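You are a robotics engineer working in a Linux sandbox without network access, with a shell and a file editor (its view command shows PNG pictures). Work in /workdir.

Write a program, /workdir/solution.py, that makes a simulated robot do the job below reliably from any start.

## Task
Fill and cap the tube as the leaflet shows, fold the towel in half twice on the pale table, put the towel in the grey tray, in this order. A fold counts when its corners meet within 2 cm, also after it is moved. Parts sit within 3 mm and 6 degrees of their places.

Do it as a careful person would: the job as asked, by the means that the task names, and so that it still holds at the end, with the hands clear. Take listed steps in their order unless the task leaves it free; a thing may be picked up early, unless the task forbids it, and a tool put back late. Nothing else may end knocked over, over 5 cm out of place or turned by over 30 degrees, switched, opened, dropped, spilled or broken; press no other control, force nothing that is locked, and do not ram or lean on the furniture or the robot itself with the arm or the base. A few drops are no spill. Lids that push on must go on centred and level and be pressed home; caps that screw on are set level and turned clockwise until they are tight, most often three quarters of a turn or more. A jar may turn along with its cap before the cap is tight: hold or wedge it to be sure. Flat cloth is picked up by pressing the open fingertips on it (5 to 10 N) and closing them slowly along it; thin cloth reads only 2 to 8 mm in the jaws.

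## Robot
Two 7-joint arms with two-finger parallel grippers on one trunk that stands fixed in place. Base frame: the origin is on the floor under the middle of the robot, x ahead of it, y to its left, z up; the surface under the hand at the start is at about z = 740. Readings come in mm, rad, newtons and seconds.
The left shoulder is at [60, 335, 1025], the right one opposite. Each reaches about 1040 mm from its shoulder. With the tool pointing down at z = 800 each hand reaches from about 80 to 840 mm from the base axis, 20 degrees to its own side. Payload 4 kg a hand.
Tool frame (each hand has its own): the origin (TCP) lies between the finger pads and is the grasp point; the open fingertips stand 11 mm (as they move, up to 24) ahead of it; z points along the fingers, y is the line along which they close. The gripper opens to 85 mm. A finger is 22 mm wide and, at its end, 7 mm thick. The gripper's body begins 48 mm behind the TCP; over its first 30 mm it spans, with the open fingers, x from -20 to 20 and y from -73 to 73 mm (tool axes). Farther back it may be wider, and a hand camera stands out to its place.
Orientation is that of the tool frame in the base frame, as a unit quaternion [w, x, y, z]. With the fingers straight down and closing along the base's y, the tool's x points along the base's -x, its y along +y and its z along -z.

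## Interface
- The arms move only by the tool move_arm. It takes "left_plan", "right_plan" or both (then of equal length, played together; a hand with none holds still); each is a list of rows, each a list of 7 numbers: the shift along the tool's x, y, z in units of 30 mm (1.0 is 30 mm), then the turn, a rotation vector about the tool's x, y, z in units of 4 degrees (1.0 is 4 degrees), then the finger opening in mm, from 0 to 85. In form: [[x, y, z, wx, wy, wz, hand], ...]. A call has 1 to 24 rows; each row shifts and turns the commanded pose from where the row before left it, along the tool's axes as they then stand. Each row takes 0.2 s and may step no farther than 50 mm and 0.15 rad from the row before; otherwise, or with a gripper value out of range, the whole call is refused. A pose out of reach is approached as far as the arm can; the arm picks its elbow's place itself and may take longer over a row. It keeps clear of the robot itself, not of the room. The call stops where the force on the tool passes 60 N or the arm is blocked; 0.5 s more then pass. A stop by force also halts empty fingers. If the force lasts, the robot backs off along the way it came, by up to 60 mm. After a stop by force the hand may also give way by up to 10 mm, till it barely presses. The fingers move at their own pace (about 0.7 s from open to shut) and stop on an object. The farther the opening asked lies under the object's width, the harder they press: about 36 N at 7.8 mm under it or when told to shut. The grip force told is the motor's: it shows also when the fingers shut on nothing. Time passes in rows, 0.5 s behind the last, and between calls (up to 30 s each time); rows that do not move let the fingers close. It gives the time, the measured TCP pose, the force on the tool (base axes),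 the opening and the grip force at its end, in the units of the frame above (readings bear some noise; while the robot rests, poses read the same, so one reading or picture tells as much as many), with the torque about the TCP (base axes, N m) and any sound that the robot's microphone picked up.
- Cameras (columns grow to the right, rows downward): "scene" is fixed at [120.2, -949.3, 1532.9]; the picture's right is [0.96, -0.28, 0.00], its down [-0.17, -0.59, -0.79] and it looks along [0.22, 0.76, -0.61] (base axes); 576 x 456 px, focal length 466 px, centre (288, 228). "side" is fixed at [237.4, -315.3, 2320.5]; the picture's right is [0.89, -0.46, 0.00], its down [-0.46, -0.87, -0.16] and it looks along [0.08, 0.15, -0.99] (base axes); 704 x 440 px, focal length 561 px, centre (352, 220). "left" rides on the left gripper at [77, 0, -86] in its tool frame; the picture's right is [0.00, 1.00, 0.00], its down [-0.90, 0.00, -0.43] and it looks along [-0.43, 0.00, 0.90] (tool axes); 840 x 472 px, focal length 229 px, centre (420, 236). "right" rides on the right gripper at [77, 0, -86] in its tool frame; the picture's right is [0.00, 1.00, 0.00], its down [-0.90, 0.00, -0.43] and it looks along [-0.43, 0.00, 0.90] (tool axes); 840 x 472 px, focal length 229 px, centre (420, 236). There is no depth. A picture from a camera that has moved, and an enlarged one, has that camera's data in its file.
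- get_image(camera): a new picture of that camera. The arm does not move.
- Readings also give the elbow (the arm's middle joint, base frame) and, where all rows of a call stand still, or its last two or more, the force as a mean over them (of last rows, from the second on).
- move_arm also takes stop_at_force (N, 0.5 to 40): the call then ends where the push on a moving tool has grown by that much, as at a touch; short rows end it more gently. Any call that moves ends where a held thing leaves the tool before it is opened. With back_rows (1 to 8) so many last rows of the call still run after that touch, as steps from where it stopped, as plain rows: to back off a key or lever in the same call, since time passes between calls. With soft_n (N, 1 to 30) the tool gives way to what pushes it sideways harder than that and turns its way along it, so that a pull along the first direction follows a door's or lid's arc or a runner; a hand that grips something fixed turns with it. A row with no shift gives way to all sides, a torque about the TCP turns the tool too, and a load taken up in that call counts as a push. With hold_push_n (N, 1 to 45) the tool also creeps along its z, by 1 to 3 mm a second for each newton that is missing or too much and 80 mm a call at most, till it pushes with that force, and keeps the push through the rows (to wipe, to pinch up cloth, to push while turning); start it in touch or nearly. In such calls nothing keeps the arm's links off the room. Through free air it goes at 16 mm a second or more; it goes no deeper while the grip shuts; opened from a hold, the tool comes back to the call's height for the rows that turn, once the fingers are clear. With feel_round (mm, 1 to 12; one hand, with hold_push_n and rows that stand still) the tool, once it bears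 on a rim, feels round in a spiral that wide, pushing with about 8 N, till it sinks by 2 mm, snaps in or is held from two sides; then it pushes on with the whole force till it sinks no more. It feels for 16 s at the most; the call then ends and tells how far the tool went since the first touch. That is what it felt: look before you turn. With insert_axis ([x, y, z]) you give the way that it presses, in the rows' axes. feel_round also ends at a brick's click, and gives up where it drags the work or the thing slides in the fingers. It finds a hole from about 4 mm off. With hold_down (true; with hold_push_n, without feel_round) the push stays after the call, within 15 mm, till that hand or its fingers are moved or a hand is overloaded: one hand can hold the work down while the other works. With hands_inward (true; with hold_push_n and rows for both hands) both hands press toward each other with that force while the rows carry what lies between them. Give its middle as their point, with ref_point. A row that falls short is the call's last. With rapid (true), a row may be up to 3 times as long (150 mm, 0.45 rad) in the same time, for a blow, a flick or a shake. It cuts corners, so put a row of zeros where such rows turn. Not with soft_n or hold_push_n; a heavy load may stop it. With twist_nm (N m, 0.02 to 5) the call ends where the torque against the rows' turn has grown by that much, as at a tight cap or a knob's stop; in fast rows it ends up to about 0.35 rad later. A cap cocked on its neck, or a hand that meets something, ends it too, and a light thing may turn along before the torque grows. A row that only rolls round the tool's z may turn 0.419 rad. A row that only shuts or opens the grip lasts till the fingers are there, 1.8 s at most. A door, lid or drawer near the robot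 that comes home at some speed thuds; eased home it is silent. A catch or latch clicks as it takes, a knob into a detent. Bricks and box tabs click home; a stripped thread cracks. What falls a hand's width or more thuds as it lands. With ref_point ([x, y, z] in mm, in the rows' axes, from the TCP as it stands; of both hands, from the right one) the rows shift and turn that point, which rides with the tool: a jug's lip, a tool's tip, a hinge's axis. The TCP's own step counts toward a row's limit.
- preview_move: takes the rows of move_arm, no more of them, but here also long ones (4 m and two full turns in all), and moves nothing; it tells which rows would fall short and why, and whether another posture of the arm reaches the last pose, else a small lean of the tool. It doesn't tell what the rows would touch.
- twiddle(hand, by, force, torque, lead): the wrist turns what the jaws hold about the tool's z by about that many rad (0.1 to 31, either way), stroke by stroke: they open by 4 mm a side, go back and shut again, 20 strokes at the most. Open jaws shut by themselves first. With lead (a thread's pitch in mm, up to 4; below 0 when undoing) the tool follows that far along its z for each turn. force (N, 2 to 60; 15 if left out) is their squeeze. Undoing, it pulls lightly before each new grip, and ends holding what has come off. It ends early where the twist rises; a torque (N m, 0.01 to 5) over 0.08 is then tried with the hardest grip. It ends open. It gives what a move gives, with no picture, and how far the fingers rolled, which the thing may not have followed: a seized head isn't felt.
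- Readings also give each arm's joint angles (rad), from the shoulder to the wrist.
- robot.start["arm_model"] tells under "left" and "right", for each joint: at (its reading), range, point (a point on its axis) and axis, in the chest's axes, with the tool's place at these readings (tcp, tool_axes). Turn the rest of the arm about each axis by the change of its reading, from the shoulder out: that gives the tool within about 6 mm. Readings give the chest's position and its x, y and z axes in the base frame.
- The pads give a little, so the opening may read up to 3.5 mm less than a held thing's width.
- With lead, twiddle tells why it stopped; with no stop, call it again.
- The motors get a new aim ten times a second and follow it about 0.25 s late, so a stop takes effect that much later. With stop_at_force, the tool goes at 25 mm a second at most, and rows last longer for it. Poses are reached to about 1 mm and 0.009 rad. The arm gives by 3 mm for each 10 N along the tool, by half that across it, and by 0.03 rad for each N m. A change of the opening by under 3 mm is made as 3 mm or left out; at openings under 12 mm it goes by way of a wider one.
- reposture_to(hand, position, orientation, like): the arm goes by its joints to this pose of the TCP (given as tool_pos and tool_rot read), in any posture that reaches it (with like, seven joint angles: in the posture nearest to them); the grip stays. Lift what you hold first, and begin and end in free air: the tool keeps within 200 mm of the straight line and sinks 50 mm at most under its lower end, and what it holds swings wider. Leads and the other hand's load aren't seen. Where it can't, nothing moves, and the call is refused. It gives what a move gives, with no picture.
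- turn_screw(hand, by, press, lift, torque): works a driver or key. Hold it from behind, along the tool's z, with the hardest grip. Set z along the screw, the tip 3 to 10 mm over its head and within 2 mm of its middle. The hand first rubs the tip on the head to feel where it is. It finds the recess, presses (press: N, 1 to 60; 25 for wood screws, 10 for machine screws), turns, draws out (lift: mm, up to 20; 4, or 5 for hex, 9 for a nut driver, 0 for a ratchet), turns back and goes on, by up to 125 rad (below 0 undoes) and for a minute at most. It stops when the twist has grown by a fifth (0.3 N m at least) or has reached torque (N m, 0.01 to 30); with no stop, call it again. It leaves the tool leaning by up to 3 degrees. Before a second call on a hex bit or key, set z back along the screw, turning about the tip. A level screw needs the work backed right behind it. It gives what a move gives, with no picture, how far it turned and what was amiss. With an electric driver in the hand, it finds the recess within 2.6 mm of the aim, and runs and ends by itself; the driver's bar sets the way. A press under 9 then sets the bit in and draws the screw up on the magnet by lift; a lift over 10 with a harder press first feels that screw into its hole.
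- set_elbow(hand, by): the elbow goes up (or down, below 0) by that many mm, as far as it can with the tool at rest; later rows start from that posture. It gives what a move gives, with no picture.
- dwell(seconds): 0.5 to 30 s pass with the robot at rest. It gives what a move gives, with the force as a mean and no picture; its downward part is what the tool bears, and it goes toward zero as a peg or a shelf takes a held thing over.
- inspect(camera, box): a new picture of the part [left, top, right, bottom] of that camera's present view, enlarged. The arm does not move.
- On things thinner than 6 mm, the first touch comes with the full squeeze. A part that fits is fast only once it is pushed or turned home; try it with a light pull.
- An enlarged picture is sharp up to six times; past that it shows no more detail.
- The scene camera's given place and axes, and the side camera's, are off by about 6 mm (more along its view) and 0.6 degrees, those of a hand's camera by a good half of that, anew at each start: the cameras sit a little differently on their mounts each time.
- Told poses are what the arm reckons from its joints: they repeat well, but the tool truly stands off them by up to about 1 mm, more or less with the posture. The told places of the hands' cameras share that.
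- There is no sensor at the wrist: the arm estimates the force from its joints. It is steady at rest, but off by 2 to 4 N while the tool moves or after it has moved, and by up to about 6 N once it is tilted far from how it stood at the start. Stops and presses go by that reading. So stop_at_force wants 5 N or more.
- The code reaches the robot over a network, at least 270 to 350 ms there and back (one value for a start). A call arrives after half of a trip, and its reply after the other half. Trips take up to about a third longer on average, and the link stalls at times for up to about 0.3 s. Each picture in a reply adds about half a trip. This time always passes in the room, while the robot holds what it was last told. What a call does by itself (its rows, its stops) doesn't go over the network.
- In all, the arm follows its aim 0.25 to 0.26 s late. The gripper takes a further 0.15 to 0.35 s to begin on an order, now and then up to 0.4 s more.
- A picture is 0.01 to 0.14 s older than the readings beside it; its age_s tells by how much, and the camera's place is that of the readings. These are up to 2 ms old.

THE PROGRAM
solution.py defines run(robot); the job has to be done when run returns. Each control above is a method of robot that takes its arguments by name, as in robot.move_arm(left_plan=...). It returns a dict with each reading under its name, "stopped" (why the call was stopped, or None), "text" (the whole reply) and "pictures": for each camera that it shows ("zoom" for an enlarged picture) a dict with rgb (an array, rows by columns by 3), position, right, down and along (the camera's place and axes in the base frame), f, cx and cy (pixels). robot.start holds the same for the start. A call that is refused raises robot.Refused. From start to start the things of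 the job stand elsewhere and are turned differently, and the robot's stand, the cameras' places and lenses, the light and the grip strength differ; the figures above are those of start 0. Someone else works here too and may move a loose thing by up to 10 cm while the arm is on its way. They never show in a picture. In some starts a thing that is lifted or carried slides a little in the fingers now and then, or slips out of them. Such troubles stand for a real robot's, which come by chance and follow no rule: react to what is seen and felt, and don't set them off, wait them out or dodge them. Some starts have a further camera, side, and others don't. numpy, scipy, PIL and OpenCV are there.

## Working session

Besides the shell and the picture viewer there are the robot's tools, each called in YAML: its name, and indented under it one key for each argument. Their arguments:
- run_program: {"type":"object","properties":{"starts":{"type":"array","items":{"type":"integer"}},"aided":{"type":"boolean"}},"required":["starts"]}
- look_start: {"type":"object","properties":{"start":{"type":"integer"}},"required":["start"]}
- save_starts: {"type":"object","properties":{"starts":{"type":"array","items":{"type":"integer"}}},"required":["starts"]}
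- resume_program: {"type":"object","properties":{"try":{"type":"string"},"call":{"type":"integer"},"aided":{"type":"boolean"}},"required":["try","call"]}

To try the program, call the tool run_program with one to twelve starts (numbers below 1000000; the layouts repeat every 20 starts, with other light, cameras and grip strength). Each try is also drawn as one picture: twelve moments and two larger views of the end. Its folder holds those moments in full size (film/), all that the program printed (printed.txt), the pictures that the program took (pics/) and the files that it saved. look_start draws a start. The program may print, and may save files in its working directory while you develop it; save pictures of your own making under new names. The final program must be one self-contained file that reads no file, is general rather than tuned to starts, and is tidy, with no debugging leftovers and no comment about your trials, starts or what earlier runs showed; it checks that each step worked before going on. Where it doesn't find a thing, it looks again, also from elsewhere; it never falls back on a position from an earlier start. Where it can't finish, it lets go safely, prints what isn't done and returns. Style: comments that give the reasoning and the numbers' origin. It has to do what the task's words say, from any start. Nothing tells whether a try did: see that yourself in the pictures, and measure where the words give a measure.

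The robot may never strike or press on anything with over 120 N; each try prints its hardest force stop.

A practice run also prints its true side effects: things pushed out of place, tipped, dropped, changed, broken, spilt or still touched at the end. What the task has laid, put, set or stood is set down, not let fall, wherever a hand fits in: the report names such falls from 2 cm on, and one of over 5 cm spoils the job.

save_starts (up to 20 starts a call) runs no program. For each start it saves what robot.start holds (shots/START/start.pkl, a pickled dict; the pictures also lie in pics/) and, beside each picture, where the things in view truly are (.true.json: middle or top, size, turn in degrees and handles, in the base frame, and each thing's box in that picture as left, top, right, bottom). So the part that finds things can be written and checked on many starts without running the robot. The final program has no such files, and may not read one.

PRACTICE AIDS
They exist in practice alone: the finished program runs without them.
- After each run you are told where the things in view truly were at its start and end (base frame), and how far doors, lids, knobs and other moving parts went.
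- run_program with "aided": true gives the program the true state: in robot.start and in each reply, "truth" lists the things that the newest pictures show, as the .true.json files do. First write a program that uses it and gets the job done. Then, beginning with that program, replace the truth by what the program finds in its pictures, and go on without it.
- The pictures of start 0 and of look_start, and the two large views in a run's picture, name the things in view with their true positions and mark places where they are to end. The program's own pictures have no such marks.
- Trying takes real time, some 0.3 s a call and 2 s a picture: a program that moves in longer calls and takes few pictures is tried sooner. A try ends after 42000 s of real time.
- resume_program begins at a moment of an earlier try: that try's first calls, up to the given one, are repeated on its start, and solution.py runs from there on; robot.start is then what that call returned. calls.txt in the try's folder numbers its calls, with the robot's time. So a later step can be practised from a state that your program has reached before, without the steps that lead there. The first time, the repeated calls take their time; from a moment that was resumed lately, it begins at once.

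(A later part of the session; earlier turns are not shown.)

```bash
cd /workdir; sed -n 1,260p src/g_towel.py
```

```text
# ---------------------------------------------------------------- folding the towel

LONG, SHORT = 452.0, 276.0  # the towel's sides
LAYER = 5.0  # how much higher each layer of cloth lies
LEFT, AHEAD = np.array([0.0, 1.0]), np.array([1.0, 0.0])
INSET = 15.0  # from the side edge to the middle of a finger that pinches a corner
BITE = 35.0  # how much cloth a pinch draws up between the pads
PARKED = {"left": (400, 260, 1070), "right": (420, -450, 1070)}


class Amiss(Exception):
    """The towel does not lie or hang as the next step needs it."""


def tips_at(xy, height, yaw, lean=(0, 0)):
    """The pose that has the shut fingertips, where the cloth leaves them, so high over the table."""
    pose = Pose(at(xy, TABLE + height), yaw, lean)
    return pose.but(by=-finger_reach(4) * pose.axes[:, 2])


def nearest_yaw(yaw, near):
    return yaw + 180 * round((near - yaw) / 180)


class TowelJob:
    def __init__(self, arms, board, tube):
        self.arms, self.board, self.tube = arms, board, tube
        self.tray = self.leaflet = None
        self.far = self.left = None  # the x and y of the far left corner of the room for folding
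        self.laid_down = None  # where the right hand last let go of a towel that it could not spread

    # -- looking

    def hover(self, hand, spot, z, yaw):
        """Takes a hand over a spot and looks."""
        here = self.arms.pose(hand)
        self.go({hand: [here.but(z=max(here.p[2], min(z, 960))), Pose(at(spot, z), yaw)]})
        self.arms.raise_elbow(hand)
        return self.arms.look(hand)

    def locate_tray(self, yaw):
        for spot in ([self.tray.centre] if self.tray else []) + [(430, -470), (430, -370), (430, -570)]:
            view = self.hover("right", spot, 1070, yaw)
            tray = find_tray(view)
            if tray and length(tray.centre - spot) > 60:
                view = self.hover("right", tray.centre, 1070, yaw)
                tray = find_tray(view)
            if tray:
                self.tray = tray
                return view
        raise Failed("the tray was not found")

    def survey(self):
        """Finds the tray, and by it how the right camera sits, then the room for folding."""
        self.park("left", 90)
        sightings = [(self.locate_tray(yaw), np.c_[self.tray.corners, [TRAY_RIM] * 4]) for yaw in (-20, -200, -110)]
        self.arms.mount["right"] = camera_mount(sightings)
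        self.tray = find_tray(sightings[-1][0]) or self.tray
        note('mount', self.arms.mount["right"], self.tray.centre, self.tray.half, heading(self.tray.axes[0]))
        for spot in ((470, -160), (540, -130), (400, -200)):
            view = self.hover("right", spot, 1080, -90)
            self.leaflet = rising_line(view, view.blue, 530, 800, 0.04)
            if self.leaflet:
                break
        else:
            raise Failed("the leaflet behind the towel was not found")
        # The hand is 146 mm wide, and the tube's cap 82.
        self.left = min(self.board.corners[:, 1].min() - 15, self.tube.foot[1] - 125, 130)
        foot, normal = self.leaflet
        self.far = min(555, *((foot @ normal - y * normal[1]) / normal[0] - 50 for y in (self.left, self.left - 280)))
        note('lane', self.far, self.left, foot, normal)

    def overlook(self, z, next_yaw):
        """The towel's outline from above, with the left hand out of the way."""
        self.park("left", next_yaw)
        for spot in ((self.far - 110, self.left - 170), self.tray.centre, (380, self.left - 30)):
            outline = Outline(self.hover("right", spot, 1060, -90), z)
            if outline.area > 4000:  # a sixth of the folded towel
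                middle = outline.points.mean(axis=0)
                if middle[1] < spot[1] - 150:  # there the fingers hide it
                    outline = Outline(self.hover("right", (spot[0], middle[1]), 1060, -90), z)
                return outline
        raise Failed("the towel was not found")

    def clearance(self, pose):
        """Between the hand, its fingers open, and the leaflet, tube, tray's rim and board."""
        points = pose.to_base(HAND_SHAPE)
        z = points[:, 2]
        foot, normal = self.leaflet
        return min(0.85 * ((foot - points[:, :2]) @ normal + 0.6 * (z - TABLE)).min(),  # it leans back by 31 degrees
                   np.maximum(np.linalg.norm(points[:, :2] - self.tube.foot[:2], axis=1) - Cap.RADIUS, z - 960).min() - 10,
                   np.maximum(abs(self.tray.distance(points) + 4) - 8, z - TRAY_RIM).min(),
                   np.maximum(self.board.distance(points), z - BOARD - 4).min() + 10)

    # -- moving

    def go(self, ways, step=45.0):
        if not self.arms.move(ways, step):
            note('@SHORT', self.arms.now["stopped"])
            raise Amiss(self.arms.now["stopped"] or "a pose was out of reach")

    def both(self, way, step=45.0):
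        """Takes the hands through a list of pairs of poses."""
        self.go(dict(zip(HANDS, map(list, zip(*way)))), step)

    def rest(self):
        """Lets what hangs from the hands stop swinging."""
        self.arms.now = self.arms.robot.dwell(seconds=1.5)

    def park(self, hand, yaw):
        """The left hand comes out from under the other arm first, then rises over the tube."""
        here, parked = self.arms.pose(hand), Pose(PARKED[hand], yaw)
        if length(here.p - parked.p) > 20:
            out = here.but(p=(here.p[0], max(here.p[1], self.left - 30)) if hand == "left" and self.far else here.p,
                           z=max(here.p[2], 880), lean=(0, 0))
            self.go({hand: [out, out.but(z=max(here.p[2], 1040)), parked]})
            self.arms.raise_elbow(hand)

    def reach_over(self, grips, opening):
        """One hand after the other comes to stand over its grip."""
        for hand in sorted(grips, reverse=True):
            self.arms.opening[hand] = opening
            here, over = self.arms.pose(hand), grips[hand].but(z=860)
            way = [here.but(z=max(here.p[2], 860))]
            if here.p[1] > self.left + 30:  # it passes over the tube, then under the other arm
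                way.append(over.but(p=(over.p[0], max(over.p[1], self.left - 20)), z=max(here.p[2] - 30, 860)))
            self.go({hand: [*way, over]})

    def pinch(self, grips, opening, layers=1, push=6, least=1.2):
        """Presses the open fingertips on the cloth, closes them slowly along it and lifts a
        little. True if each hand then holds more than `least` mm of cloth."""
        touch = finger_reach(opening) - finger_reach(4) + 3 * layers + 1
        self.arms.opening.update({hand: opening for hand in grips})
        self.go({hand: grip.but(by=(0, 0, touch + 25)) for hand, grip in grips.items()}, 30)
        self.arms.move({hand: grip.but(by=(0, 0, touch)) for hand, grip in grips.items()}, 13, stop_at_force=15)
        steps = [*np.arange(opening, 11, -12), 0]
        for _ in range(3):  # the call may end before the fingers are shut
            self.arms.fingers(list(grips), steps, hold_push_n=push)
            widest = max(grips, key=self.arms.width)
            if self.arms.width(widest) < 13 or self.arms.now[widest + "_gripper_force"] > 15:
                break
            steps = [step for step in steps if step < self.arms.width(widest) - 3]
        for hand in grips:  # cloth gives way under a first squeeze, which may then stay at 10 N
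            for _ in range(3):
                if self.arms.now[hand + "_gripper_force"] > 22 or self.arms.width(hand) < 1.2:
                    break
                self.arms.fingers([hand], [self.arms.width(hand) + 4, 0])
        note('@pinched', *grips)
        self.arms.move({hand: self.arms.pose(hand).but(by=(0, 0, 35)) for hand in grips}, 20)
        if layers > 1: note('@lifted', *grips)
        return all(self.arms.width(hand) > least for hand in grips)

    def let_go(self, hands, opening=40):
        self.arms.fingers(hands, [opening])
        self.go({hand: self.arms.pose(hand).but(by=(0, 0, 80)) for hand in hands}, 25)

    def release(self):
        """Lowers what the hands still hold to the table, lets go and rises."""
        holding = [hand for hand in HANDS if self.arms.opening[hand] == 0 and self.arms.width(hand) > 1.2]
        if holding:
            self.arms.move({hand: self.arms.pose(hand).but(z=TABLE + 60) for hand in holding}, 25, stop_at_force=15)
        self.arms.fingers(HANDS, [60])
        self.arms.move({hand: self.arms.pose(hand).but(z=max(self.arms.pose(hand).p[2], 880)) for hand in HANDS})

    # -- taking hold

    def tip_grip(self, hand, tip, near_yaw):
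        """The fingers come down on either side of a tip and gather it between them."""
        low, high = (5, 290) if hand == "left" else (-290, -5)
        grips = [(tips_at(tip.p + depth * tip.inward, 0, yaw), abs(askew) / 10 + depth / 10 + abs(yaw - near_yaw) / 90)
                 for depth in (25, 35, 45) for askew in (0, -15, 15, -30, 30)
                 for yaw in heading(tip.inward) + askew + 180 * np.arange(-2, 3) if low <= yaw <= high]
        able = [(pose, cost + strain(hand, pose) + max(0, 25 - self.clearance(pose)) / 5) for pose, cost in grips
                if self.clearance(pose) > 6 and strain(hand, pose) < 3]
        return min(able, key=lambda pair: pair[1], default=[None])[0]

    def take_tip(self, hand, tips, near_yaw):
        """Takes the first of these tips that the hand can get at and hold. True if it did."""
        for tip in [tip for tip in tips if self.tip_grip(hand, tip, near_yaw)][:3]:
            grip = self.tip_grip(hand, tip, near_yaw)
            for push in (6, 10, 10):
                self.reach_over({hand: grip}, 70)
                expected, tip = tip, Outline(self.arms.look(hand), CLOTH + 4, tip.p).tip_near(tip.p, 40)
                grip = tip and self.tip_grip(hand, tip, grip.yaw)
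                note('tip', tip)
                if not grip:
                    break
                if length(tip.p - expected.p) < 20 and self.pinch({hand: grip}, 70, push=push):
                    return True
        return False

    @staticmethod
    def hem_grip(tip, edge, near_yaw, run=INSET, lean=0):
        """One finger stands 10 mm outside the given edge, so far from its corner, the other on
        the cloth. The hand may lean away from the corner."""
        point, along = tip.p + run * tip.edges[edge], tip.edges[edge]
        if run > 60:  # farther off, the edge may have curved away
            point, along = tip.sides[edge][run], unit(tip.sides[edge][run + 10] - tip.sides[edge][run - 30])
        inward = left_of(along) * (-1 if edge else 1)
        return tips_at(point + (BITE - 22.5) * inward, 0, nearest_yaw(heading(along), near_yaw), -lean * along)

    def take_corners(self, corners):
        """corners gives each hand a tip, the edge to pinch it by and about the wrist's yaw."""
        for _ in range(3):
            self.reach_over({hand: self.hem_grip(*corner) for hand, corner in corners.items()}, 45)
            for hand, (tip, edge, yaw) in corners.items():
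                seen = Outline(self.arms.look(hand), CLOTH, tip.p).tip_near(tip.p, 30)
                note('corner', hand, seen)
                if seen is None or abs(seen.angle - 90) > 40:
                    raise Amiss("a corner is not where it was")
                corners[hand] = seen, edge, yaw
            grips = {hand: self.hem_grip(*corner) for hand, corner in corners.items()}
            if min(map(self.clearance, grips.values())) < 3:
                raise Amiss("there is no room for the hand at a corner")
            if self.pinch(grips, 45):
                return
            self.release()
        raise Amiss("a corner of the towel could not be taken")

    # -- spreading

    def lay_tail(self, yaw):
        """Hung from a corner, the towel's lowest point is the opposite one. It is laid out as a
        tail to the left. Returns the tips at its end; none if it is too short to be the diagonal."""
        x, y = self.far - 170, self.left - 50
        here = self.arms.pose("right")
        self.go({"right": [here.but(z=max(here.p[2], 950)), Pose([x, y - 60, 1290], yaw, (20, 15)), Pose([x, y, 1310], yaw, (20, 20))]}, 35)
        self.rest()
        self.go({"right": [Pose([x, y - 90, 1260], yaw, (15, 12)), Pose([x, y - 380, 1020], yaw)]}, 35)
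        outline = Outline(self.hover("left", (x + 20, y - 70), 1030, 150), CLOTH + 4)
        end = max(outline.points[:, 1].max() - 60, y - 190)
        note('@tail', outline.points[:, 1].max() - y)
        return sorted((tip for tip in outline.tips if tip.p[1] > end), key=lambda tip: -tip.p[1])

    def lay_flaps(self, yaw):
        """With the diagonal held, the other two corners hang down as flaps. They are laid out
        ahead, short of the tray."""
        left = self.left + 10
        right = np.clip(self.tray.corners[:, 1].max() + 70, left - 390, left - 310)

        def poses(x, height, lean=0):  # near its shoulder the right hand has to lean
            return tips_at((x, left), height, 90), tips_at((x, right), height, yaw, (lean, 0))

        self.both([poses(self.far - 150, 290), poses(self.far - 10, 330)], 35)
        self.rest()
        note('@diagonal', left - right)
        self.both([poses(self.far, 300), poses(self.far - 110, 220), poses(self.far - 230, 85, -20), poses(self.far - 265, 45, -25)], 30)

    def open_flap(self, outline):
        """Works a heap till one corner lies single and flat, with its long hem."""
        start = outline.points.mean(axis=0) if self.laid_down is None else self.laid_down
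        self.laid_down = None
        if not self.take_tip("right", sorted(outline.tips, key=lambda tip: -length(tip.p - start)), -70):
            raise Amiss("no tip of the towel could be taken")
        # A flap may come to hang over the diagonal, or behind the other one. Turning the wrist
        # changes how the towel falls.
        for tail_yaw, flap_yaw in ((-80, -90), (-170, -90), (-260, -270)):
            tips = self.lay_tail(tail_yaw)
```

```bash
cd /workdir; sed -n 260,490p src/g_towel.py
```

```text
            tips = self.lay_tail(tail_yaw)
            if tips and self.take_tip("left", tips, 90):
                self.lay_flaps(flap_yaw)
                self.let_go(["left"], 50)
                outline = Outline(self.hover("left", (self.far - 150, self.left - 100), 1030, 150))
                note('@flaps', tail_yaw, *[t for t in outline.tips if t.p[0] > 380])
                if self.flap_grips(outline):
                    self.let_go(["right"], 50)
                    return
            self.park("left", 120)
            if not tips:
                break
        # What the hand holds may be no corner, or two. The end that lies farthest off is next.
        self.laid_down = np.array([self.far - 40, self.left - 280])
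        self.go({"right": [tips_at(self.laid_down - 60 * AHEAD, 180, tail_yaw), tips_at(self.laid_down, 45, tail_yaw)]}, 30)
        self.let_go(["right"], 50)

    def flap_grips(self, outline):
        """For both hands: on the corner of the right flap, and on its long hem where that lies single."""
        for tip in sorted(outline.tips, key=lambda tip: -tip.p[0]):
            if tip.clean and tip.p[1] < self.left - 170 and 75 < heading(tip.edges[0]) < 145:
                corner = self.hem_grip(tip, 0, -270)
                for run in range(min(tip.runs[0] - 35, 200), 149, -10):
                    # The camera is between the hands; each degree of lean makes 2 mm of room for it.
                    grip = self.hem_grip(tip, 0, 90, run, (206 - run) / 2)
                    if min(self.clearance(corner), self.clearance(grip)) > 6 and strain("left", grip) < 3:
                        return {"left": grip, "right": corner}
        return None

    def lay_sheet(self, grips):
        """Nothing lies across the stretch of hem between these grips, so the short hem comes to
        hang straight under the right hand. The rest gathers under the left one."""
        self.reach_over(grips, 45)
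        if not self.pinch(grips, 45):
            raise Amiss("the long hem could not be taken")
        span = length(np.subtract(*(self.arms.pose(hand).to_base([0, 0, finger_reach(4)]) for hand in HANDS)))
        near, aside = self.far - SHORT + 10, max(0, 191 - span) / 2

        def poses(x, height, lean=0):
            return [tips_at((x, self.left - 90), height, 90, (lean, -aside)),
                    tips_at((x, self.left - 90 - span), height, -270, (lean, 0))]

        self.both([poses(near + 170, 250), poses(near + 130, 420)], 35)
        self.rest()
        note('@long', span)
        self.both([poses(near + 40, 330, -10), poses(near - 40, 265, -22), poses(near + 48, 222, -12),
                   poses(near + 235, 40), poses(near + 260, 16, -15)], 28)
        self.let_go(HANDS)

    @staticmethod
    def short_hem(outline):
        """What take_corners needs for the short hem at the towel's right end, or None. A pleat in it
        does no harm, as the hands will draw it out."""
        rightmost = outline.points[:, 1].min()
        ends = [tip for tip in outline.tips if tip.p[1] < rightmost + 70 and abs(tip.angle - 90) < 30 and tip.inward[1] > 0]
        for a in ends:
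            for b in ends:
                along = unit(b.p - a.p)
                if SHORT - 70 < b.p[0] - a.p[0] < SHORT + 20 and min(along @ a.edges[0], -along @ b.edges[1]) > 0.75:
                    return {"left": (a, 0, 180), "right": (b, 1, -180)}
        return None

    def spread(self):
        """From any heap to both hands on the corners of a short hem. A step counts on the one
        before it, since a folded edge looks like a hem; after a failure it starts over."""
        done = None
        for _ in range(14):
            try:
                outline = self.overlook(CLOTH if done else CLOTH + 7, 180 if done == "sheet" else 120)
                note('@seen', done, *[t for t in outline.tips if t.p[1] < self.left - 170])
                if done == "sheet" and self.short_hem(outline):
                    return self.take_corners(self.short_hem(outline))
                if done == "flap" and self.flap_grips(outline):
                    self.lay_sheet(self.flap_grips(outline))
                    done = "sheet"
                else:
                    self.open_flap(outline)
                    done = "flap" if self.laid_down is None else None
            except Amiss as trouble:
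                note('@amiss', trouble)
                self.release()
                done = None
        raise Failed("the towel could not be spread")

    # -- folding

    def lower_hem(self, middle, across):
        """The middle and direction of a hem that lies about there, or None unless it lies flat."""
        tips = []
        for hand, side in zip(HANDS, (1, -1)):
            spot = middle + side * SHORT / 2 * across
            tips.append(Outline(self.arms.look(hand), CLOTH, spot).tip_near(spot, 70))
        note('@landed', *tips)
        if not all(tip and tip.clean for tip in tips) or abs(length(tips[0].p - tips[1].p) - SHORT) > 12:
            return None
        return (tips[0].p + tips[1].p) / 2, unit(tips[0].p - tips[1].p)

    def first_fold(self):
        """Lifts the held hem till the towel hangs free, lays half of it out from the lower hem
        on, away from the robot, and brings the held hem back onto that."""
        half, free, span = LONG / 2, LONG - BITE + 5, SHORT - 2 * INSET  # free is what hangs from the fingertips
        aim = np.array([self.far - half - 5, self.left - 150]), LEFT

        def poses(hem, back, height, lean=0, shift=0):
            middle, across = hem
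            return [tips_at(middle - back * left_of(across) + (side * span / 2 + shift) * across, height,
                            heading(across) % 360 + turned, lean * AHEAD) for side, turned in ((1, 0), (-1, -360))]

        # The hands swing round to stand side by side while the towel comes off the table.
        left, right = (self.arms.pose(hand).p[:2] for hand in HANDS)
        start, way = (left + right) / 2, heading(left - right) % 360
        self.both([poses((start + share * (aim[0] + 80 * AHEAD - start), toward(way + share * (90 - way))), 0, 120 + 260 * share)
                   for share in np.linspace(0, 1, 6)], 30)
        for _ in range(3):
            self.both([poses(aim, 80, 380), poses(aim, -30, free + 16, -6)], 25)
            self.rest()
            note('@hanging')
            # A hem that comes straight down tucks itself under. So it glides in, and is dragged a little.
            self.both([poses(aim, 0, free, -6), poses(aim, 60, free - 18, -6), poses(aim, half + 30, half - 28)], 22)
            hem = self.lower_hem(*aim)
            if hem:
                break
        else:
            raise Amiss("the lower hem did not land flat")
        # Cloth hangs straight down, so it is laid without a pull on a slope of 45 degrees. On any
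        # higher way the fold would roll along, and the surplus would end up as a pleat.
        self.both([poses(hem, half - 5, half - 35), poses(hem, 96, 70)], 15)
        hem = self.lower_hem(*hem) or hem
        # Let go 26 mm up, the loop in the pinch falls flat and the hem lies 31 mm from the fingers.
        # In the second fold the inner layers will stand out by about 20 mm in all; a shift of
        # 8 mm now shares that between them.
        self.both([poses(hem, 53, 36, shift=8), poses(hem, 31, 26, shift=8)], 15)
        note('@down')
        self.let_go(HANDS, 50)
        note('@FOLD1')
        if DEV: [self.arms.look(hand) for hand in HANDS]

    def folded(self, outline, size):
        """The corners of an outline that is a rectangle of this size; otherwise the fold has failed."""
        corners = outline.corners
        sides = np.linalg.norm(corners - np.roll(corners, -1, 0), axis=1)
        note('corners', *corners, 'sides', sides, 'box', 2 * Box(outline.points).half, 'fill', 100 * outline.area / np.prod(2 * Box(outline.points).half))
        if abs(sides - [*size, *size]).max() > 22:
            raise Amiss("the towel does not lie folded edge on edge")
        return corners

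    def second_fold(self):
        """Takes both ends of the right edge over to the left one."""
        corners = self.folded(self.overlook(CLOTH + LAYER, 30), (219, 281))
        held, lying = corners[[2, 3]], corners[[1, 0]]  # near, far
        opening, bite, inset = 50, 40, INSET + 3
        free, half = SHORT - bite, SHORT / 2 - 13  # the bend takes up 26 mm

        def poses(ends, back, height, lean=0):
            ahead = unit(ends[1] - ends[0])
            return [tips_at(end + side * inset * ahead - back * left_of(ahead), height, heading(ahead) + 90 * side - 90, lean * left_of(ahead))
                    for end, side in zip(ends, (1, -1))]

        # The lean puts one finger on the table and the other on two layers. One layer reads under 5 mm.
        grips = dict(zip(HANDS, poses(held, opening / 2 - bite, 0, 4)))
        self.reach_over(grips, opening)
        if DEV: [self.arms.look(hand) for hand in HANDS]
        if not self.pinch(grips, opening, 2, 8, least=4.9):
            raise Amiss("both layers of the edge could not be taken")
        self.both([poses(held, -45, 45), poses(held, half - free + 5, free - half + 3)], 15)
        # The thicker loop springs 43 mm ahead when it is let go.
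        for way in (((half + 5, free - half), (95, 70)), ((65, 42), (43, 32))):
            for i, hand in enumerate(HANDS):
                tip = Outline(self.arms.look(hand), CLOTH + 7, lying[i]).tip_near(lying[i], 50)
                note('@lying', hand, tip)
                if tip is None:
                    raise Amiss("the lower edge is not where it was")
                lying[i] = tip.end
            self.both([poses(lying, *point) for point in way], 15)
        note('@down')
        self.let_go(HANDS, 70)
        note('@FOLD2')
        if DEV: [self.arms.look(hand) for hand in HANDS]

    def put_in_tray(self):
        """Takes all four layers by the end with the corners, which keeps those together, and lays
        the packet along the tray toward the robot."""
        corners = self.folded(self.overlook(CLOTH + 3 * LAYER, 180), (218, 132))
        end, other = corners[[1, 2]].mean(axis=0), corners[[0, 3]].mean(axis=0)
        inward, size = unit(other - end), length(other - end)
        opening, bite, aside = 80, 60, 15
        grip = tips_at(end + (bite - opening / 2) * inward + aside * left_of(inward), 0, heading(inward) - 90, 5 * inward)
        self.reach_over({"right": grip}, opening)
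        if not self.pinch({"right": grip}, opening, 4, 10, least=9):
            raise Amiss("all layers of the folded towel could not be taken")
        free = size - bite + 10

        def pose(along, height):  # along the tray from where the lower end is to lie
            ahead = self.tray.axes[0]
            return tips_at(self.tray.centre + (size / 2 - 5 - along) * ahead + aside * left_of(ahead), height + 4, heading(ahead) - 90)

        self.go({"right": [tips_at(end + 110 * inward, 100, grip.yaw), tips_at(end + 150 * inward, free + 60, grip.yaw),
                           pose(size / 2, free + 90)]}, 22)
        note('@hanging')
        self.tray = find_tray(self.arms.look("right")) or self.tray
        note('tray', self.tray.centre, self.tray.half, heading(self.tray.axes[0]))
        self.go({"right": [pose(20, free + 60), pose(-35, free + 32)]}, 25)
        self.rest()
        note('@over')
        self.go({"right": [pose(-30, free), pose(25, free - 20), pose(free - 35, 55), pose(free - 5, 22)]}, 15)
        note('@down')
        self.arms.fingers(["right"], [25, 35, 45, 55])  # slowly, or the top layer would flip back
        self.let_go(["right"], 75)
        note('@TRAY')
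        view = self.hover("right", self.tray.centre, 1000, -90)
        self.tray = find_tray(view) or self.tray
        corners = self.folded(Outline(view, CLOTH + 4 + 3 * LAYER), (218, 132))
        note('inside', self.tray.distance(corners))
        if self.tray.distance(corners).max() > -8:
            raise Amiss("the towel does not lie inside the tray")

    def run(self):
        self.survey()
        for _ in range(ROUNDS):
            self.spread()
            try:
                self.first_fold()
                self.second_fold()
                self.put_in_tray()
                return
            except Amiss as trouble:
                note('@AMISS', trouble)
                self.release()
        raise Failed("the towel could not be folded and laid in the tray")
```

```bash
cd /workdir; cat dev/pv.py dev/lg.sh dev/lanes.py dev/tv.py dev/mkres.py; ls runs | tail -30; ls runs/032_start*/ | head -30
```

```text
"""usage: pv.py out cols scale regex rundir...   plan views of the pictures at log lines matching regex"""
exec(open('/workdir/dev/tv.py').read())
import re,os
def plan_img(f,z=745,k=0.6,low=(170,-480),high=(650,190),label='',mount=None):
    p=load(f); v=View(p) if mount is None else View(p,mount)
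    low,high=np.array(low),np.array(high)
    im=v.plan(v.rgb,z,low,high,0)[::-1,::-1].copy()   # up = +x, left = +y
    im=cv2.resize(im,None,fx=k,fy=k,interpolation=cv2.INTER_AREA)
    im=np.uint8(255*(im/255.)**0.7)
    def px(q): return tuple(np.int32(((high-np.array(q[:2]))*k)[::-1]))
    for t in p['truth']:
        if t['name']=='towel':
            for i,c in enumerate(t['own_corners']):
                if c[2]<900:
                    q=v.on_level(v.pixels(np.array(c)),z); cv2.circle(im,px(q),2,(255,0,0),-1); cv2.putText(im,str(i),tuple(np.add(px(q),(3,-2))),0,0.4,(255,255,0),1)
    cv2.putText(im,label,(2,11),0,0.4,(255,0,0),1)
    return im
if __name__=='__main__':
    out,cols,k,rx=sys.argv[1],int(sys.argv[2]),float(sys.argv[3]),sys.argv[4]
    ims=[]
    for d in sys.argv[5:]:
        for l in open(f'/workdir/runs/{d}/log.txt'):
            if re.search(rx,l) and l.startswith('#'):
                n=int(l.split()[0][1:]); f=glob.glob(f'/workdir/runs/{d}/{n:03d}_*.pkl')
                if f: ims.append(plan_img(f[0],k=k,label=d[-2:]+' '+' '.join(l.split()[0:1]+l.split()[2:4])))
    while len(ims)%cols: ims.append(ims[0]*0)
    cv2.imwrite(out,np.vstack([np.hstack(ims[i:i+cols]) for i in range(0,len(ims),cols)])[...,::-1]); print(len(ims))
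#!/bin/bash
# usage: lg.sh run from-regex starts...
r=$1; p=$2; shift 2
for s in "$@"; do echo "== $s"; sed -n "/$p/,\$p" runs/${r}_start$s/log.txt | grep -vE "^#[0-9]+ t[0-9]+ (tube|count|dz|search|room)|^  File|^    [a-z~^]|^     |^Trace|force on the tool changed" | cut -c1-${W:-200}; done
exec(open('/workdir/dev/tv.py').read())
def box(c,half,a): return Box(np.array(c)+np.array(half)*[[1,1],[1,-1],[-1,-1],[-1,1]]@np.array([toward(a),toward(a+90)]))
for s in range(20):
    T={}
    for f in glob.glob(f'/workdir/shots/{s}/pics/*.true.json'):
        L=json.load(open(f)); L=L if isinstance(L,list) else L.get('things',L)
        for t in L: T[t['name']]=t
    b=T['shuttle board']; B=box(b['centre'][:2],[155,95],b['yaw']+90)
    t=T['grey tray']; R=box(t.get('top',t.get('centre'))[:2],[160,105],t['yaw']+90)
    tube=T['clear tube']['centre']
    left=min(B.corners[:,1].min()-15,tube[1]-125,130)
    tb=T['pale table']
    lf=T.get('tube leaflet',dict(centre=[0,0],yaw=0))
    print(s,'left %d'%left,'right edge %d'%(left-308),'tray left %d'%R.corners[:,1].max(),'gap %d'%(left-308-R.corners[:,1].max()),'tray',t.get('top',t.get('centre'))[:2],round(heading(R.axes[0])),'tube',tube[:2],T['clear tube']['tilt'],'near',tb['top'][0]-tb['size'][1]/2,'leaf',lf['centre'][:2],lf['yaw'],'towel',np.int32(T['towel']['own_corners'][3][:2]), [k for k in T if k not in('clear tube','practice shuttle','pull cap','towel','pale table','grey tray','shuttle board','tube leaflet')])
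import sys,glob,pickle,json
exec(open('/workdir/src/a_geom.py').read()+open('/workdir/src/b_view.py').read()+open('/workdir/src/c_parts.py').read()+open('/workdir/src/d_arms.py').read()+open('/workdir/src/f_cloth.py').read())
def load(f):
    f=f.replace('.png','').replace('.pkl','')
    p=pickle.load(open(f+'.pkl','rb')); p['rgb']=cv2.imread(f+'.png')[...,::-1].copy(); return p
def draw(view,rings,k=2):
    im=cv2.resize(view.rgb,None,fx=k,fy=k,interpolation=cv2.INTER_CUBIC)
    for r in rings:
        if r.view is view:
            for u in view.pixels(r.points)*k: cv2.circle(im,(int(u[0]),int(u[1])),1,(255,0,255),-1)
    return im
"""usage: mkres.py dir:call:stage[:k=v,...] ...  -> dev/res.py (states for resuming, keyed by the robot's time)"""
import pickle,sys,re,numpy as np,os
src=''.join(open('/workdir/src/'+f).read() for f in ('a_geom.py',))
exec(src)
out={}
for a in sys.argv[1:]:
    d,call,stage=a.split(':')[:3]; call=int(call)
    L=pickle.load(open(f'runs/{d}/log.pkl','rb')); txt=open(f'runs/{d}/log.txt').read()
    m=re.search(r'^STATE (.*)$',txt,re.M)
    if m: st=eval(m.group(1)); n0=st['n']
    else:
        n0=0; T={}
        for n,kw,r in L[:call]:
            for t in r.get('truth',[]): T[t['name']]=t
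        num=lambda s:[float(x) for x in re.findall(r'-?\d+\.?\d*',s)]
        ms=re.findall(r'mount (.*)',txt); ml,mr=num(ms[0]),num(ms[-1]); ln=num(re.findall(r'lane (.*)',txt)[-1])
        b=T['shuttle board']
        st=dict(mount=dict(left=ml[:6],right=mr[:6]),tray=(mr[6:8],mr[8:10],mr[10]),far=ln[0],left=ln[1],leaflet=(ln[2:4],ln[4:6]),
                board=(b['centre'][:2],[155,95],b['yaw']+90),tube=T['clear tube']['centre'],yaw=dict(left=0.,right=0.),opening=dict(left=85.,right=85.))
    for n,kw,r in L[:call-n0]:
        for h in HANDS:
            if h+'_plan' in kw:
                st['opening'][h]=kw[h+'_plan'][-1][6]; st['yaw'][h]-=4*sum(row[5] for row in kw[h+'_plan']) if not r['stopped'] else 0
            if h+'_tool_rot' in r:
                w,x,y,z=r[h+'_tool_rot']; st['yaw'][h]=Pose.of(r[h+'_tool_pos'],Rotation.from_quat([x,y,z,w]).as_matrix(),st['yaw'][h]).yaw
    r=L[call-n0-1][2]; st['n']=call; st['stage']=stage
    out[round(r['time_s'],1)]=st; print(a,r['time_s'],st['yaw'],st['opening'])
open('dev/res.py','w').write('STATES=%r\n'%out)
018_start2
018_start3
018_start6
018_start7
018_start8
019_start0
019_start1
019_start14
019_start2
019_start3
019_start7
020_start0
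021_start0
022_start0
022_start2
022_start4
023_start0
024_start0
025_start0
026_start0
027_start0
028_start0
029_start0
030_start0
031_start0
032_start23
032_start25
032_start31
032_start35
032_start39
runs/032_start23/:
002_left.pkl
002_left.png
004_left.pkl
004_left.png
006_left.pkl
006_left.png
008_left.pkl
008_left.png
010_left.pkl
010_left.png
011_leftz.pkl
011_leftz.png
014_right.pkl
014_right.png
017_right.pkl
017_right.png
019_right.pkl
019_right.png
021_right.pkl
021_right.png
023_right.pkl
023_right.png
025_right.pkl
025_right.png
035_left.pkl
035_left.png
037_left.pkl
037_left.png
048_left.pkl
```

```bash
cd /workdir; sed -n 1,260p src/e_tube.py
```

```text
# ---------------------------------------------------------------- filling and capping the tube

CAMERA = np.array([77.0, 0, -86])  # in the tool's axes
NEST = 26.5  # how much higher each shuttle sits than the one under it
FLOOR = 3.5  # the thickness of the tube's floor


class TubeJob:
    """The left hand's part of the work."""

    def __init__(self, arms):
        self.arms, self.board, self.tube = arms, None, None
        self.shuttles, self.cap = [], None  # as last seen standing or lying about
        self.count = 0  # of the shuttles in the tube
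        self.height_known = False

    # -- looking

    def hover(self, spot, z, yaw, lean=(0, 0)):
        """Takes the camera over a spot, with the TCP at height z, and looks."""
        pose = Pose(at(spot, z), yaw, lean)
        pose = pose.but(by=-(pose.axes @ CAMERA)[:2])
        while strain("left", pose) > 0.5 and pose.p[0] < 450:
            pose = pose.but(by=(10, 0))
        here = self.arms.pose("left")
        self.arms.go("left", [here.but(z=max(here.p[2], min(z, 985))), pose])
        self.arms.raise_elbow("left")
        return self.arms.look("left")

    def lookouts(self):
        """Places over and around the board to look from, each with the wrist's yaw."""
        return [(self.board.centre + np.array(offset) @ self.board.axes, yaw) for offset, yaw in
                (((-10, 0), 10), ((60, -70), 100), ((100, -20), 190), ((150, 90), 200), ((0, 110), 240), ((30, -160), 120))]

    def survey(self):
        """Looks with the wrist turned three ways, which also shows how the camera sits."""
        self.board = find_board(self.arms.look("left")) or find_board(self.hover((400, 230), 1120, 10))
        if self.board is None:
            raise Failed("the board with the tube was not found")
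        views = [self.hover(spot, 1020, yaw) for spot, yaw in self.lookouts()[:3]]
        shuttles = [(view, shuttle.fitted([view], 0.1)) for view in views for shuttle in find_shuttles(view)]
        self.arms.mount["left"] = camera_mount([(view, np.array([s.foot, s.top])) for view, s in shuttles if s.seen > 0.6])
        note('mount', self.arms.mount["left"])
        self.board = next(filter(None, map(find_board, views[::-1])), self.board)
        self.tube = find_tube(views)[0]
        self.locate_tube(190)
        views[2].remount(self.arms.mount["left"])
        self.shuttles, self.cap = self.standing(views[2]), find_cap(views[2])

    def standing(self, view):
        found = [s.fitted([view]) for s in find_shuttles(view) if length((s.foot - self.tube.foot)[:2]) > 55]
        return [s for s in found if s.shares[0] > 0.3 and s.tilt < 30]

    def loose_shuttles(self, view):
        """From afar a standing shuttle may pass for a fallen one, so those are asked for last."""
        return self.standing(view) or find_fallen(view, [self.tube], self.board)

    def measure_shuttle(self, view, expected):
        """The shuttle at or near the expected one, from close by; None if there is none."""
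        def off(shuttle):
            return length((shuttle.foot + shuttle.top - expected.foot - expected.top)[:2]) / 2

        standing = self.standing(view)
        for guess in sorted((s for s in standing if off(s) < 130), key=off):
            if off(guess) > 40 and expected.tilt > 45:
                break
            shuttle = guess.fitted([self.arms.enlarge("left", view, [guess.foot, guess.top], 45)], 1.5)
            note('shuttle', shuttle)
            if shuttle.seen > 0.5:
                return shuttle
            standing.remove(guess)
        fallen = [s for s in find_fallen(view, standing + [self.tube], self.board) if off(s) < 130]
        note('fallen', *fallen)
        return min(fallen, key=off, default=None)

    def look_for(self, find):
        """Goes from one lookout to the next till find(view) gives something."""
        lookouts = self.lookouts()
        for spot, yaw in lookouts[2:] + lookouts[1::-1]:
            found = find(self.hover(spot, 1020, yaw))
            if found:
                return found
        return None

    def measure_tube(self, view, guess):
        """Measures the tube near a guess and counts what is in it. False unless the rim shows."""
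        close = self.arms.enlarge("left", view, [guess.top, guess.foot], 55)
        tube = guess.fitted([close]) if guess.tilt > 5 else guess
        if tube.tilt < 5:
            # Upright, it stands on the board as long as its middle is over it.
            ground = BOARD if self.board.distance(tube.top) < 0 else TABLE
            tube = Tube(at(tube.top, ground)).fitted([close], 1.5 if self.height_known else 8, 0.01)
            if not self.height_known and tube.shares[0] > 0.6:
                # The rim's size tells the camera's height, which turning the wrist hardly shows.
                self.arms.mount["left"][:3] += (ground - tube.foot[2]) * UP @ close.axes
                self.height_known = True
                note('dz', ground - tube.foot[2])
            tube.foot[2] = ground
        note('tube', tube)
        if tube.shares[0] < 0.45:
            return False
        self.tube = tube
        # The top shuttle looks a tenth larger with each one under it.
        tops = [Shuttle(self.seat(n), tube.axis).fitted([close], 1.5, 3).shares for n in range(4)]
        scores = [1.7] + [2 * skirt + cork for skirt, cork in tops]
        self.count = int(np.argmax(scores))
        note('count', self.count, np.array(scores))
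        return True

    def seat(self, under):
        """Where the foot of a shuttle sits in the tube, with so many under it."""
        return self.tube.foot + (FLOOR + NEST * under) * self.tube.axis

    def locate_tube(self, yaw, lean=(0, 0), z=1000):
        """Measures the tube from right above, where its rim shows best. If it is not where it
        was, goes where the picture suggests, then round about."""
        last = self.tube.top[:2]
        for spot in [last] + [last + 80 * toward(a) for a in (180, 90, 270, 0)]:
            view = self.hover(spot, z, yaw, lean)
            if spot is last and self.measure_tube(view, self.tube):
                return
            guess, score = find_tube([view])
            note('search', guess, score)
            if score > 0.62:
                view = self.hover(guess.top, z, yaw, lean)
                guess, score = find_tube([view])
                if score > 0.62 and self.measure_tube(view, guess):
                    return
        raise Failed("the tube was not found")

    # -- taking

    def clearance(self, pose, taking):
        """Between the hand and the parts, each taken for a cylinder, but for the one at `taking`."""
        def from_part(part):
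            points = pose.to_base(HAND_SHAPE) - part.foot
            along = points @ part.axis
            beside = np.linalg.norm(points - along[:, None] * part.axis, axis=1) - part.RADIUS
            return np.max([beside, along - part.HEIGHT - (0 if part is self.tube else 15), -along], axis=0).min()

        parts = [self.tube] + [p for p in self.shuttles + [self.cap] if p and length(p.top - taking) > 35]
        return min(map(from_part, parts))

    def easiest(self, poses):
        """The best of these poses to take something by, and its cost."""
        def cost(pose):
            return (strain("left", pose) + strain("left", pose.but(by=(0, 0, 100))) + length(pose.lean) / 15
                    + max(0, 15 - self.clearance(pose, pose.p)) / 2 + abs(pose.yaw - 150) / 60)

        return min(poses, key=cost)

    def from_above(self, point, axis, yaws, leans):
        """The hand leans only about its closing line, so that the pads stay flat on the thing
        and do not twist it."""
        return self.easiest([Pose.of(point, swing(UP, axis) @ Pose(point, yaw).axes @ turn([0, lean, 0]), yaw)
                             for yaw in yaws for lean in leans])

    def over(self, grasp, opening, lowest=0):
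        """Brings the open hand 75 mm above a grasp, by way of the height that clears the tube."""
        self.arms.opening["left"] = opening
        here = self.arms.pose("left")
        high = self.tube.top[2] + 50
        if length((here.p - grasp.p)[:2]) > 25 or abs(here.yaw - grasp.yaw) > 10:
            self.arms.go("left", [here.but(z=max(high, here.p[2])), grasp.but(z=high)])
            self.arms.raise_elbow("left")
        self.arms.go("left", grasp.but(z=max(grasp.p[2] + 75, lowest)))
        return self.arms.look("left")

    def across_cork(self, shuttle, yaw, lean=0):
        """The grasp of a fallen shuttle, the fingers leaning toward its skirt. Their tips pass
        the middle of the cork by 7 mm, or as far as the ground lets them."""
        pose = Pose(shuttle.top - 2 * shuttle.axis, yaw, -lean * unit(shuttle.axis[:2]))
        past = min(8, (Shuttle.TOP_RADIUS - 1.5 - 11 * np.sin(np.radians(lean))) / np.cos(np.radians(lean)))
        return pose.but(by=(past - finger_reach(25)) * pose.axes[:, 2])

    def shuttle_grasp(self, shuttle, yaws):
        if shuttle.tilt < 45:
            # With the TCP about level with the cork's crown, the pads lie on its straight side.
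            # The last shuttle is held higher, so that the hand can bring it down to its seat.
            point = shuttle.top + (14 if self.count == 3 else 10) * shuttle.axis
            return self.from_above(point, shuttle.axis, yaws, np.arange(-25, 26, 5))
        yaw = heading(shuttle.axis) % 180
        return self.easiest([self.across_cork(shuttle, y) for y in (yaw, yaw + 180) if 5 < y < 300 and min(abs(y - np.array(yaws))) < 45])

    def approach(self, shuttle):
        """Looks at a shuttle from above its grasp till it is found where it was expected.
        Returns the shuttle and the grasp, or None twice."""
        for _ in range(4):
            grasp = self.shuttle_grasp(shuttle, np.arange(15, 271, 15))
            expected, shuttle = shuttle, self.measure_shuttle(self.over(grasp, 55, 890), shuttle)
            if shuttle is None:
                break
            if length(shuttle.top - expected.top) < 15 and angle_between(shuttle.axis, expected.axis) < 20:
                return shuttle, self.shuttle_grasp(shuttle, [grasp.yaw])
        return None, None

    def take_cork(self, shuttle, grasp):
        """Returns the shuttle in the tool's axes; raises Dropped if it isn't between the pads."""
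        note('grasp', grasp.p, grasp.yaw, grasp.lean, self.clearance(grasp, shuttle.top), strain('left', grasp))
        self.arms.opening["left"] = 55 if shuttle.tilt < 45 else 45
        self.arms.go("left", grasp.but(by=(0, 0, 35)), 25)
        self.arms.move({"left": grasp}, 10, stop_at_force=10)
        if self.arms.pose("left").p[2] < grasp.p[2] + 4:
            self.arms.fingers(["left"], [17])
        if not 20.5 < self.arms.width("left") < 29:
            raise Dropped()
        grasp = self.arms.pose("left")
        return HeldShuttle(grasp.to_tool(shuttle.foot), shuttle.axis @ grasp.axes)

    def set_down(self, pose, opening):
        """Lowers what is held to a pose, or till it touches, lets go and rises."""
        self.arms.go("left", pose.but(by=(0, 0, 15)), 25)
        self.arms.move({"left": pose}, 4, stop_at_force=6)
        self.arms.fingers(["left"], [opening])
        self.arms.go("left", self.arms.pose("left").but(by=(0, 0, 70)), 20)

    def righting(self, foot, way):
        """For a shuttle that lies with its skirt toward the heading `way`: the grasp, and the
        pose that stands it on foot. The hand has to swing by the 105 degrees that the shuttle
        lies from upright. Turning the wrist round in between keeps it on the robot's right of
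        the shuttle both times, away from the wall."""
        lying = Shuttle(at(foot[:2] + 35 * toward(way), foot[2] + 30.6), at(-69.3 * toward(way), -18))
        grasp = self.across_cork(lying, way + 180, 40)
        stand = Pose(foot, way, 65 * toward(way))
        return lying, grasp, stand.but(by=-stand.axes @ grasp.to_tool(lying.foot))

    def stand_shuttle(self, shuttle, grasp):
        """Lays a fallen shuttle where there is room for a leaning hand, and stands it up there."""
        if self.clearance(grasp, shuttle.top) < 5 and length((shuttle.top - self.tube.foot)[:2]) < 160:
            self.move_tube(self.free_spot(self.tube.foot, Tube.RADIUS, shuttle))
            return

        def room(place):
            lying, *poses = self.righting(*place)
            crowd = [length((p.foot - place[0])[:2]) - 110 for p in self.shuttles + [self.cap, self.tube] if p]
            return min(30, *crowd, *(self.clearance(pose, shuttle.top) - 20 * strain("left", pose) for pose in poses)) - abs(place[1] - 80) / 10

        spots = [at(self.board.centre + np.array([a, b]) @ self.board.axes, BOARD) for a in range(-90, 91, 20) for b in (-40, 0, 40)]
        foot, way = max(((spot, way) for spot in spots for way in (50, 65, 80, 95, 110)), key=room)
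        lying = self.righting(foot, way)[0]
        note('righting', foot, way, room((foot, way)))
        held = self.take_cork(shuttle, grasp)
        down = self.across_cork(lying, way if held.foot[0] < 0 else way + 180)
        high = self.tube.top[2] + 70
        self.arms.go("left", [grasp.but(z=high), down.but(z=high)], 35)
        self.set_down(down.but(by=(0, 0, 2)), 45)
        shuttle = self.measure_shuttle(self.over(self.across_cork(lying, way + 180), 55, 890), lying)
        if shuttle is None or angle_between(shuttle.axis, lying.axis) > 25 or length(shuttle.top - lying.top) > 25:
            return
        grasp = self.across_cork(shuttle, heading(shuttle.axis) % 360, 40)
        self.arms.go("left", grasp.but(z=890))
        held = self.take_cork(shuttle, grasp)
        stand = self.righting(foot, way)[2]
        self.arms.go("left", [grasp.but(z=890), grasp.but(z=high, lean=(0, 0)), stand.but(z=high + 40, lean=(0, 0)), stand.but(z=high)], 35)
        self.set_down(self.placing(held, foot + 2 * UP), 45)
        note('stood')
        self.arms.go("left", [stand.but(z=high), stand.but(z=high + 40, lean=(0, 0))])

    def in_hand(self, held, least=0):
```

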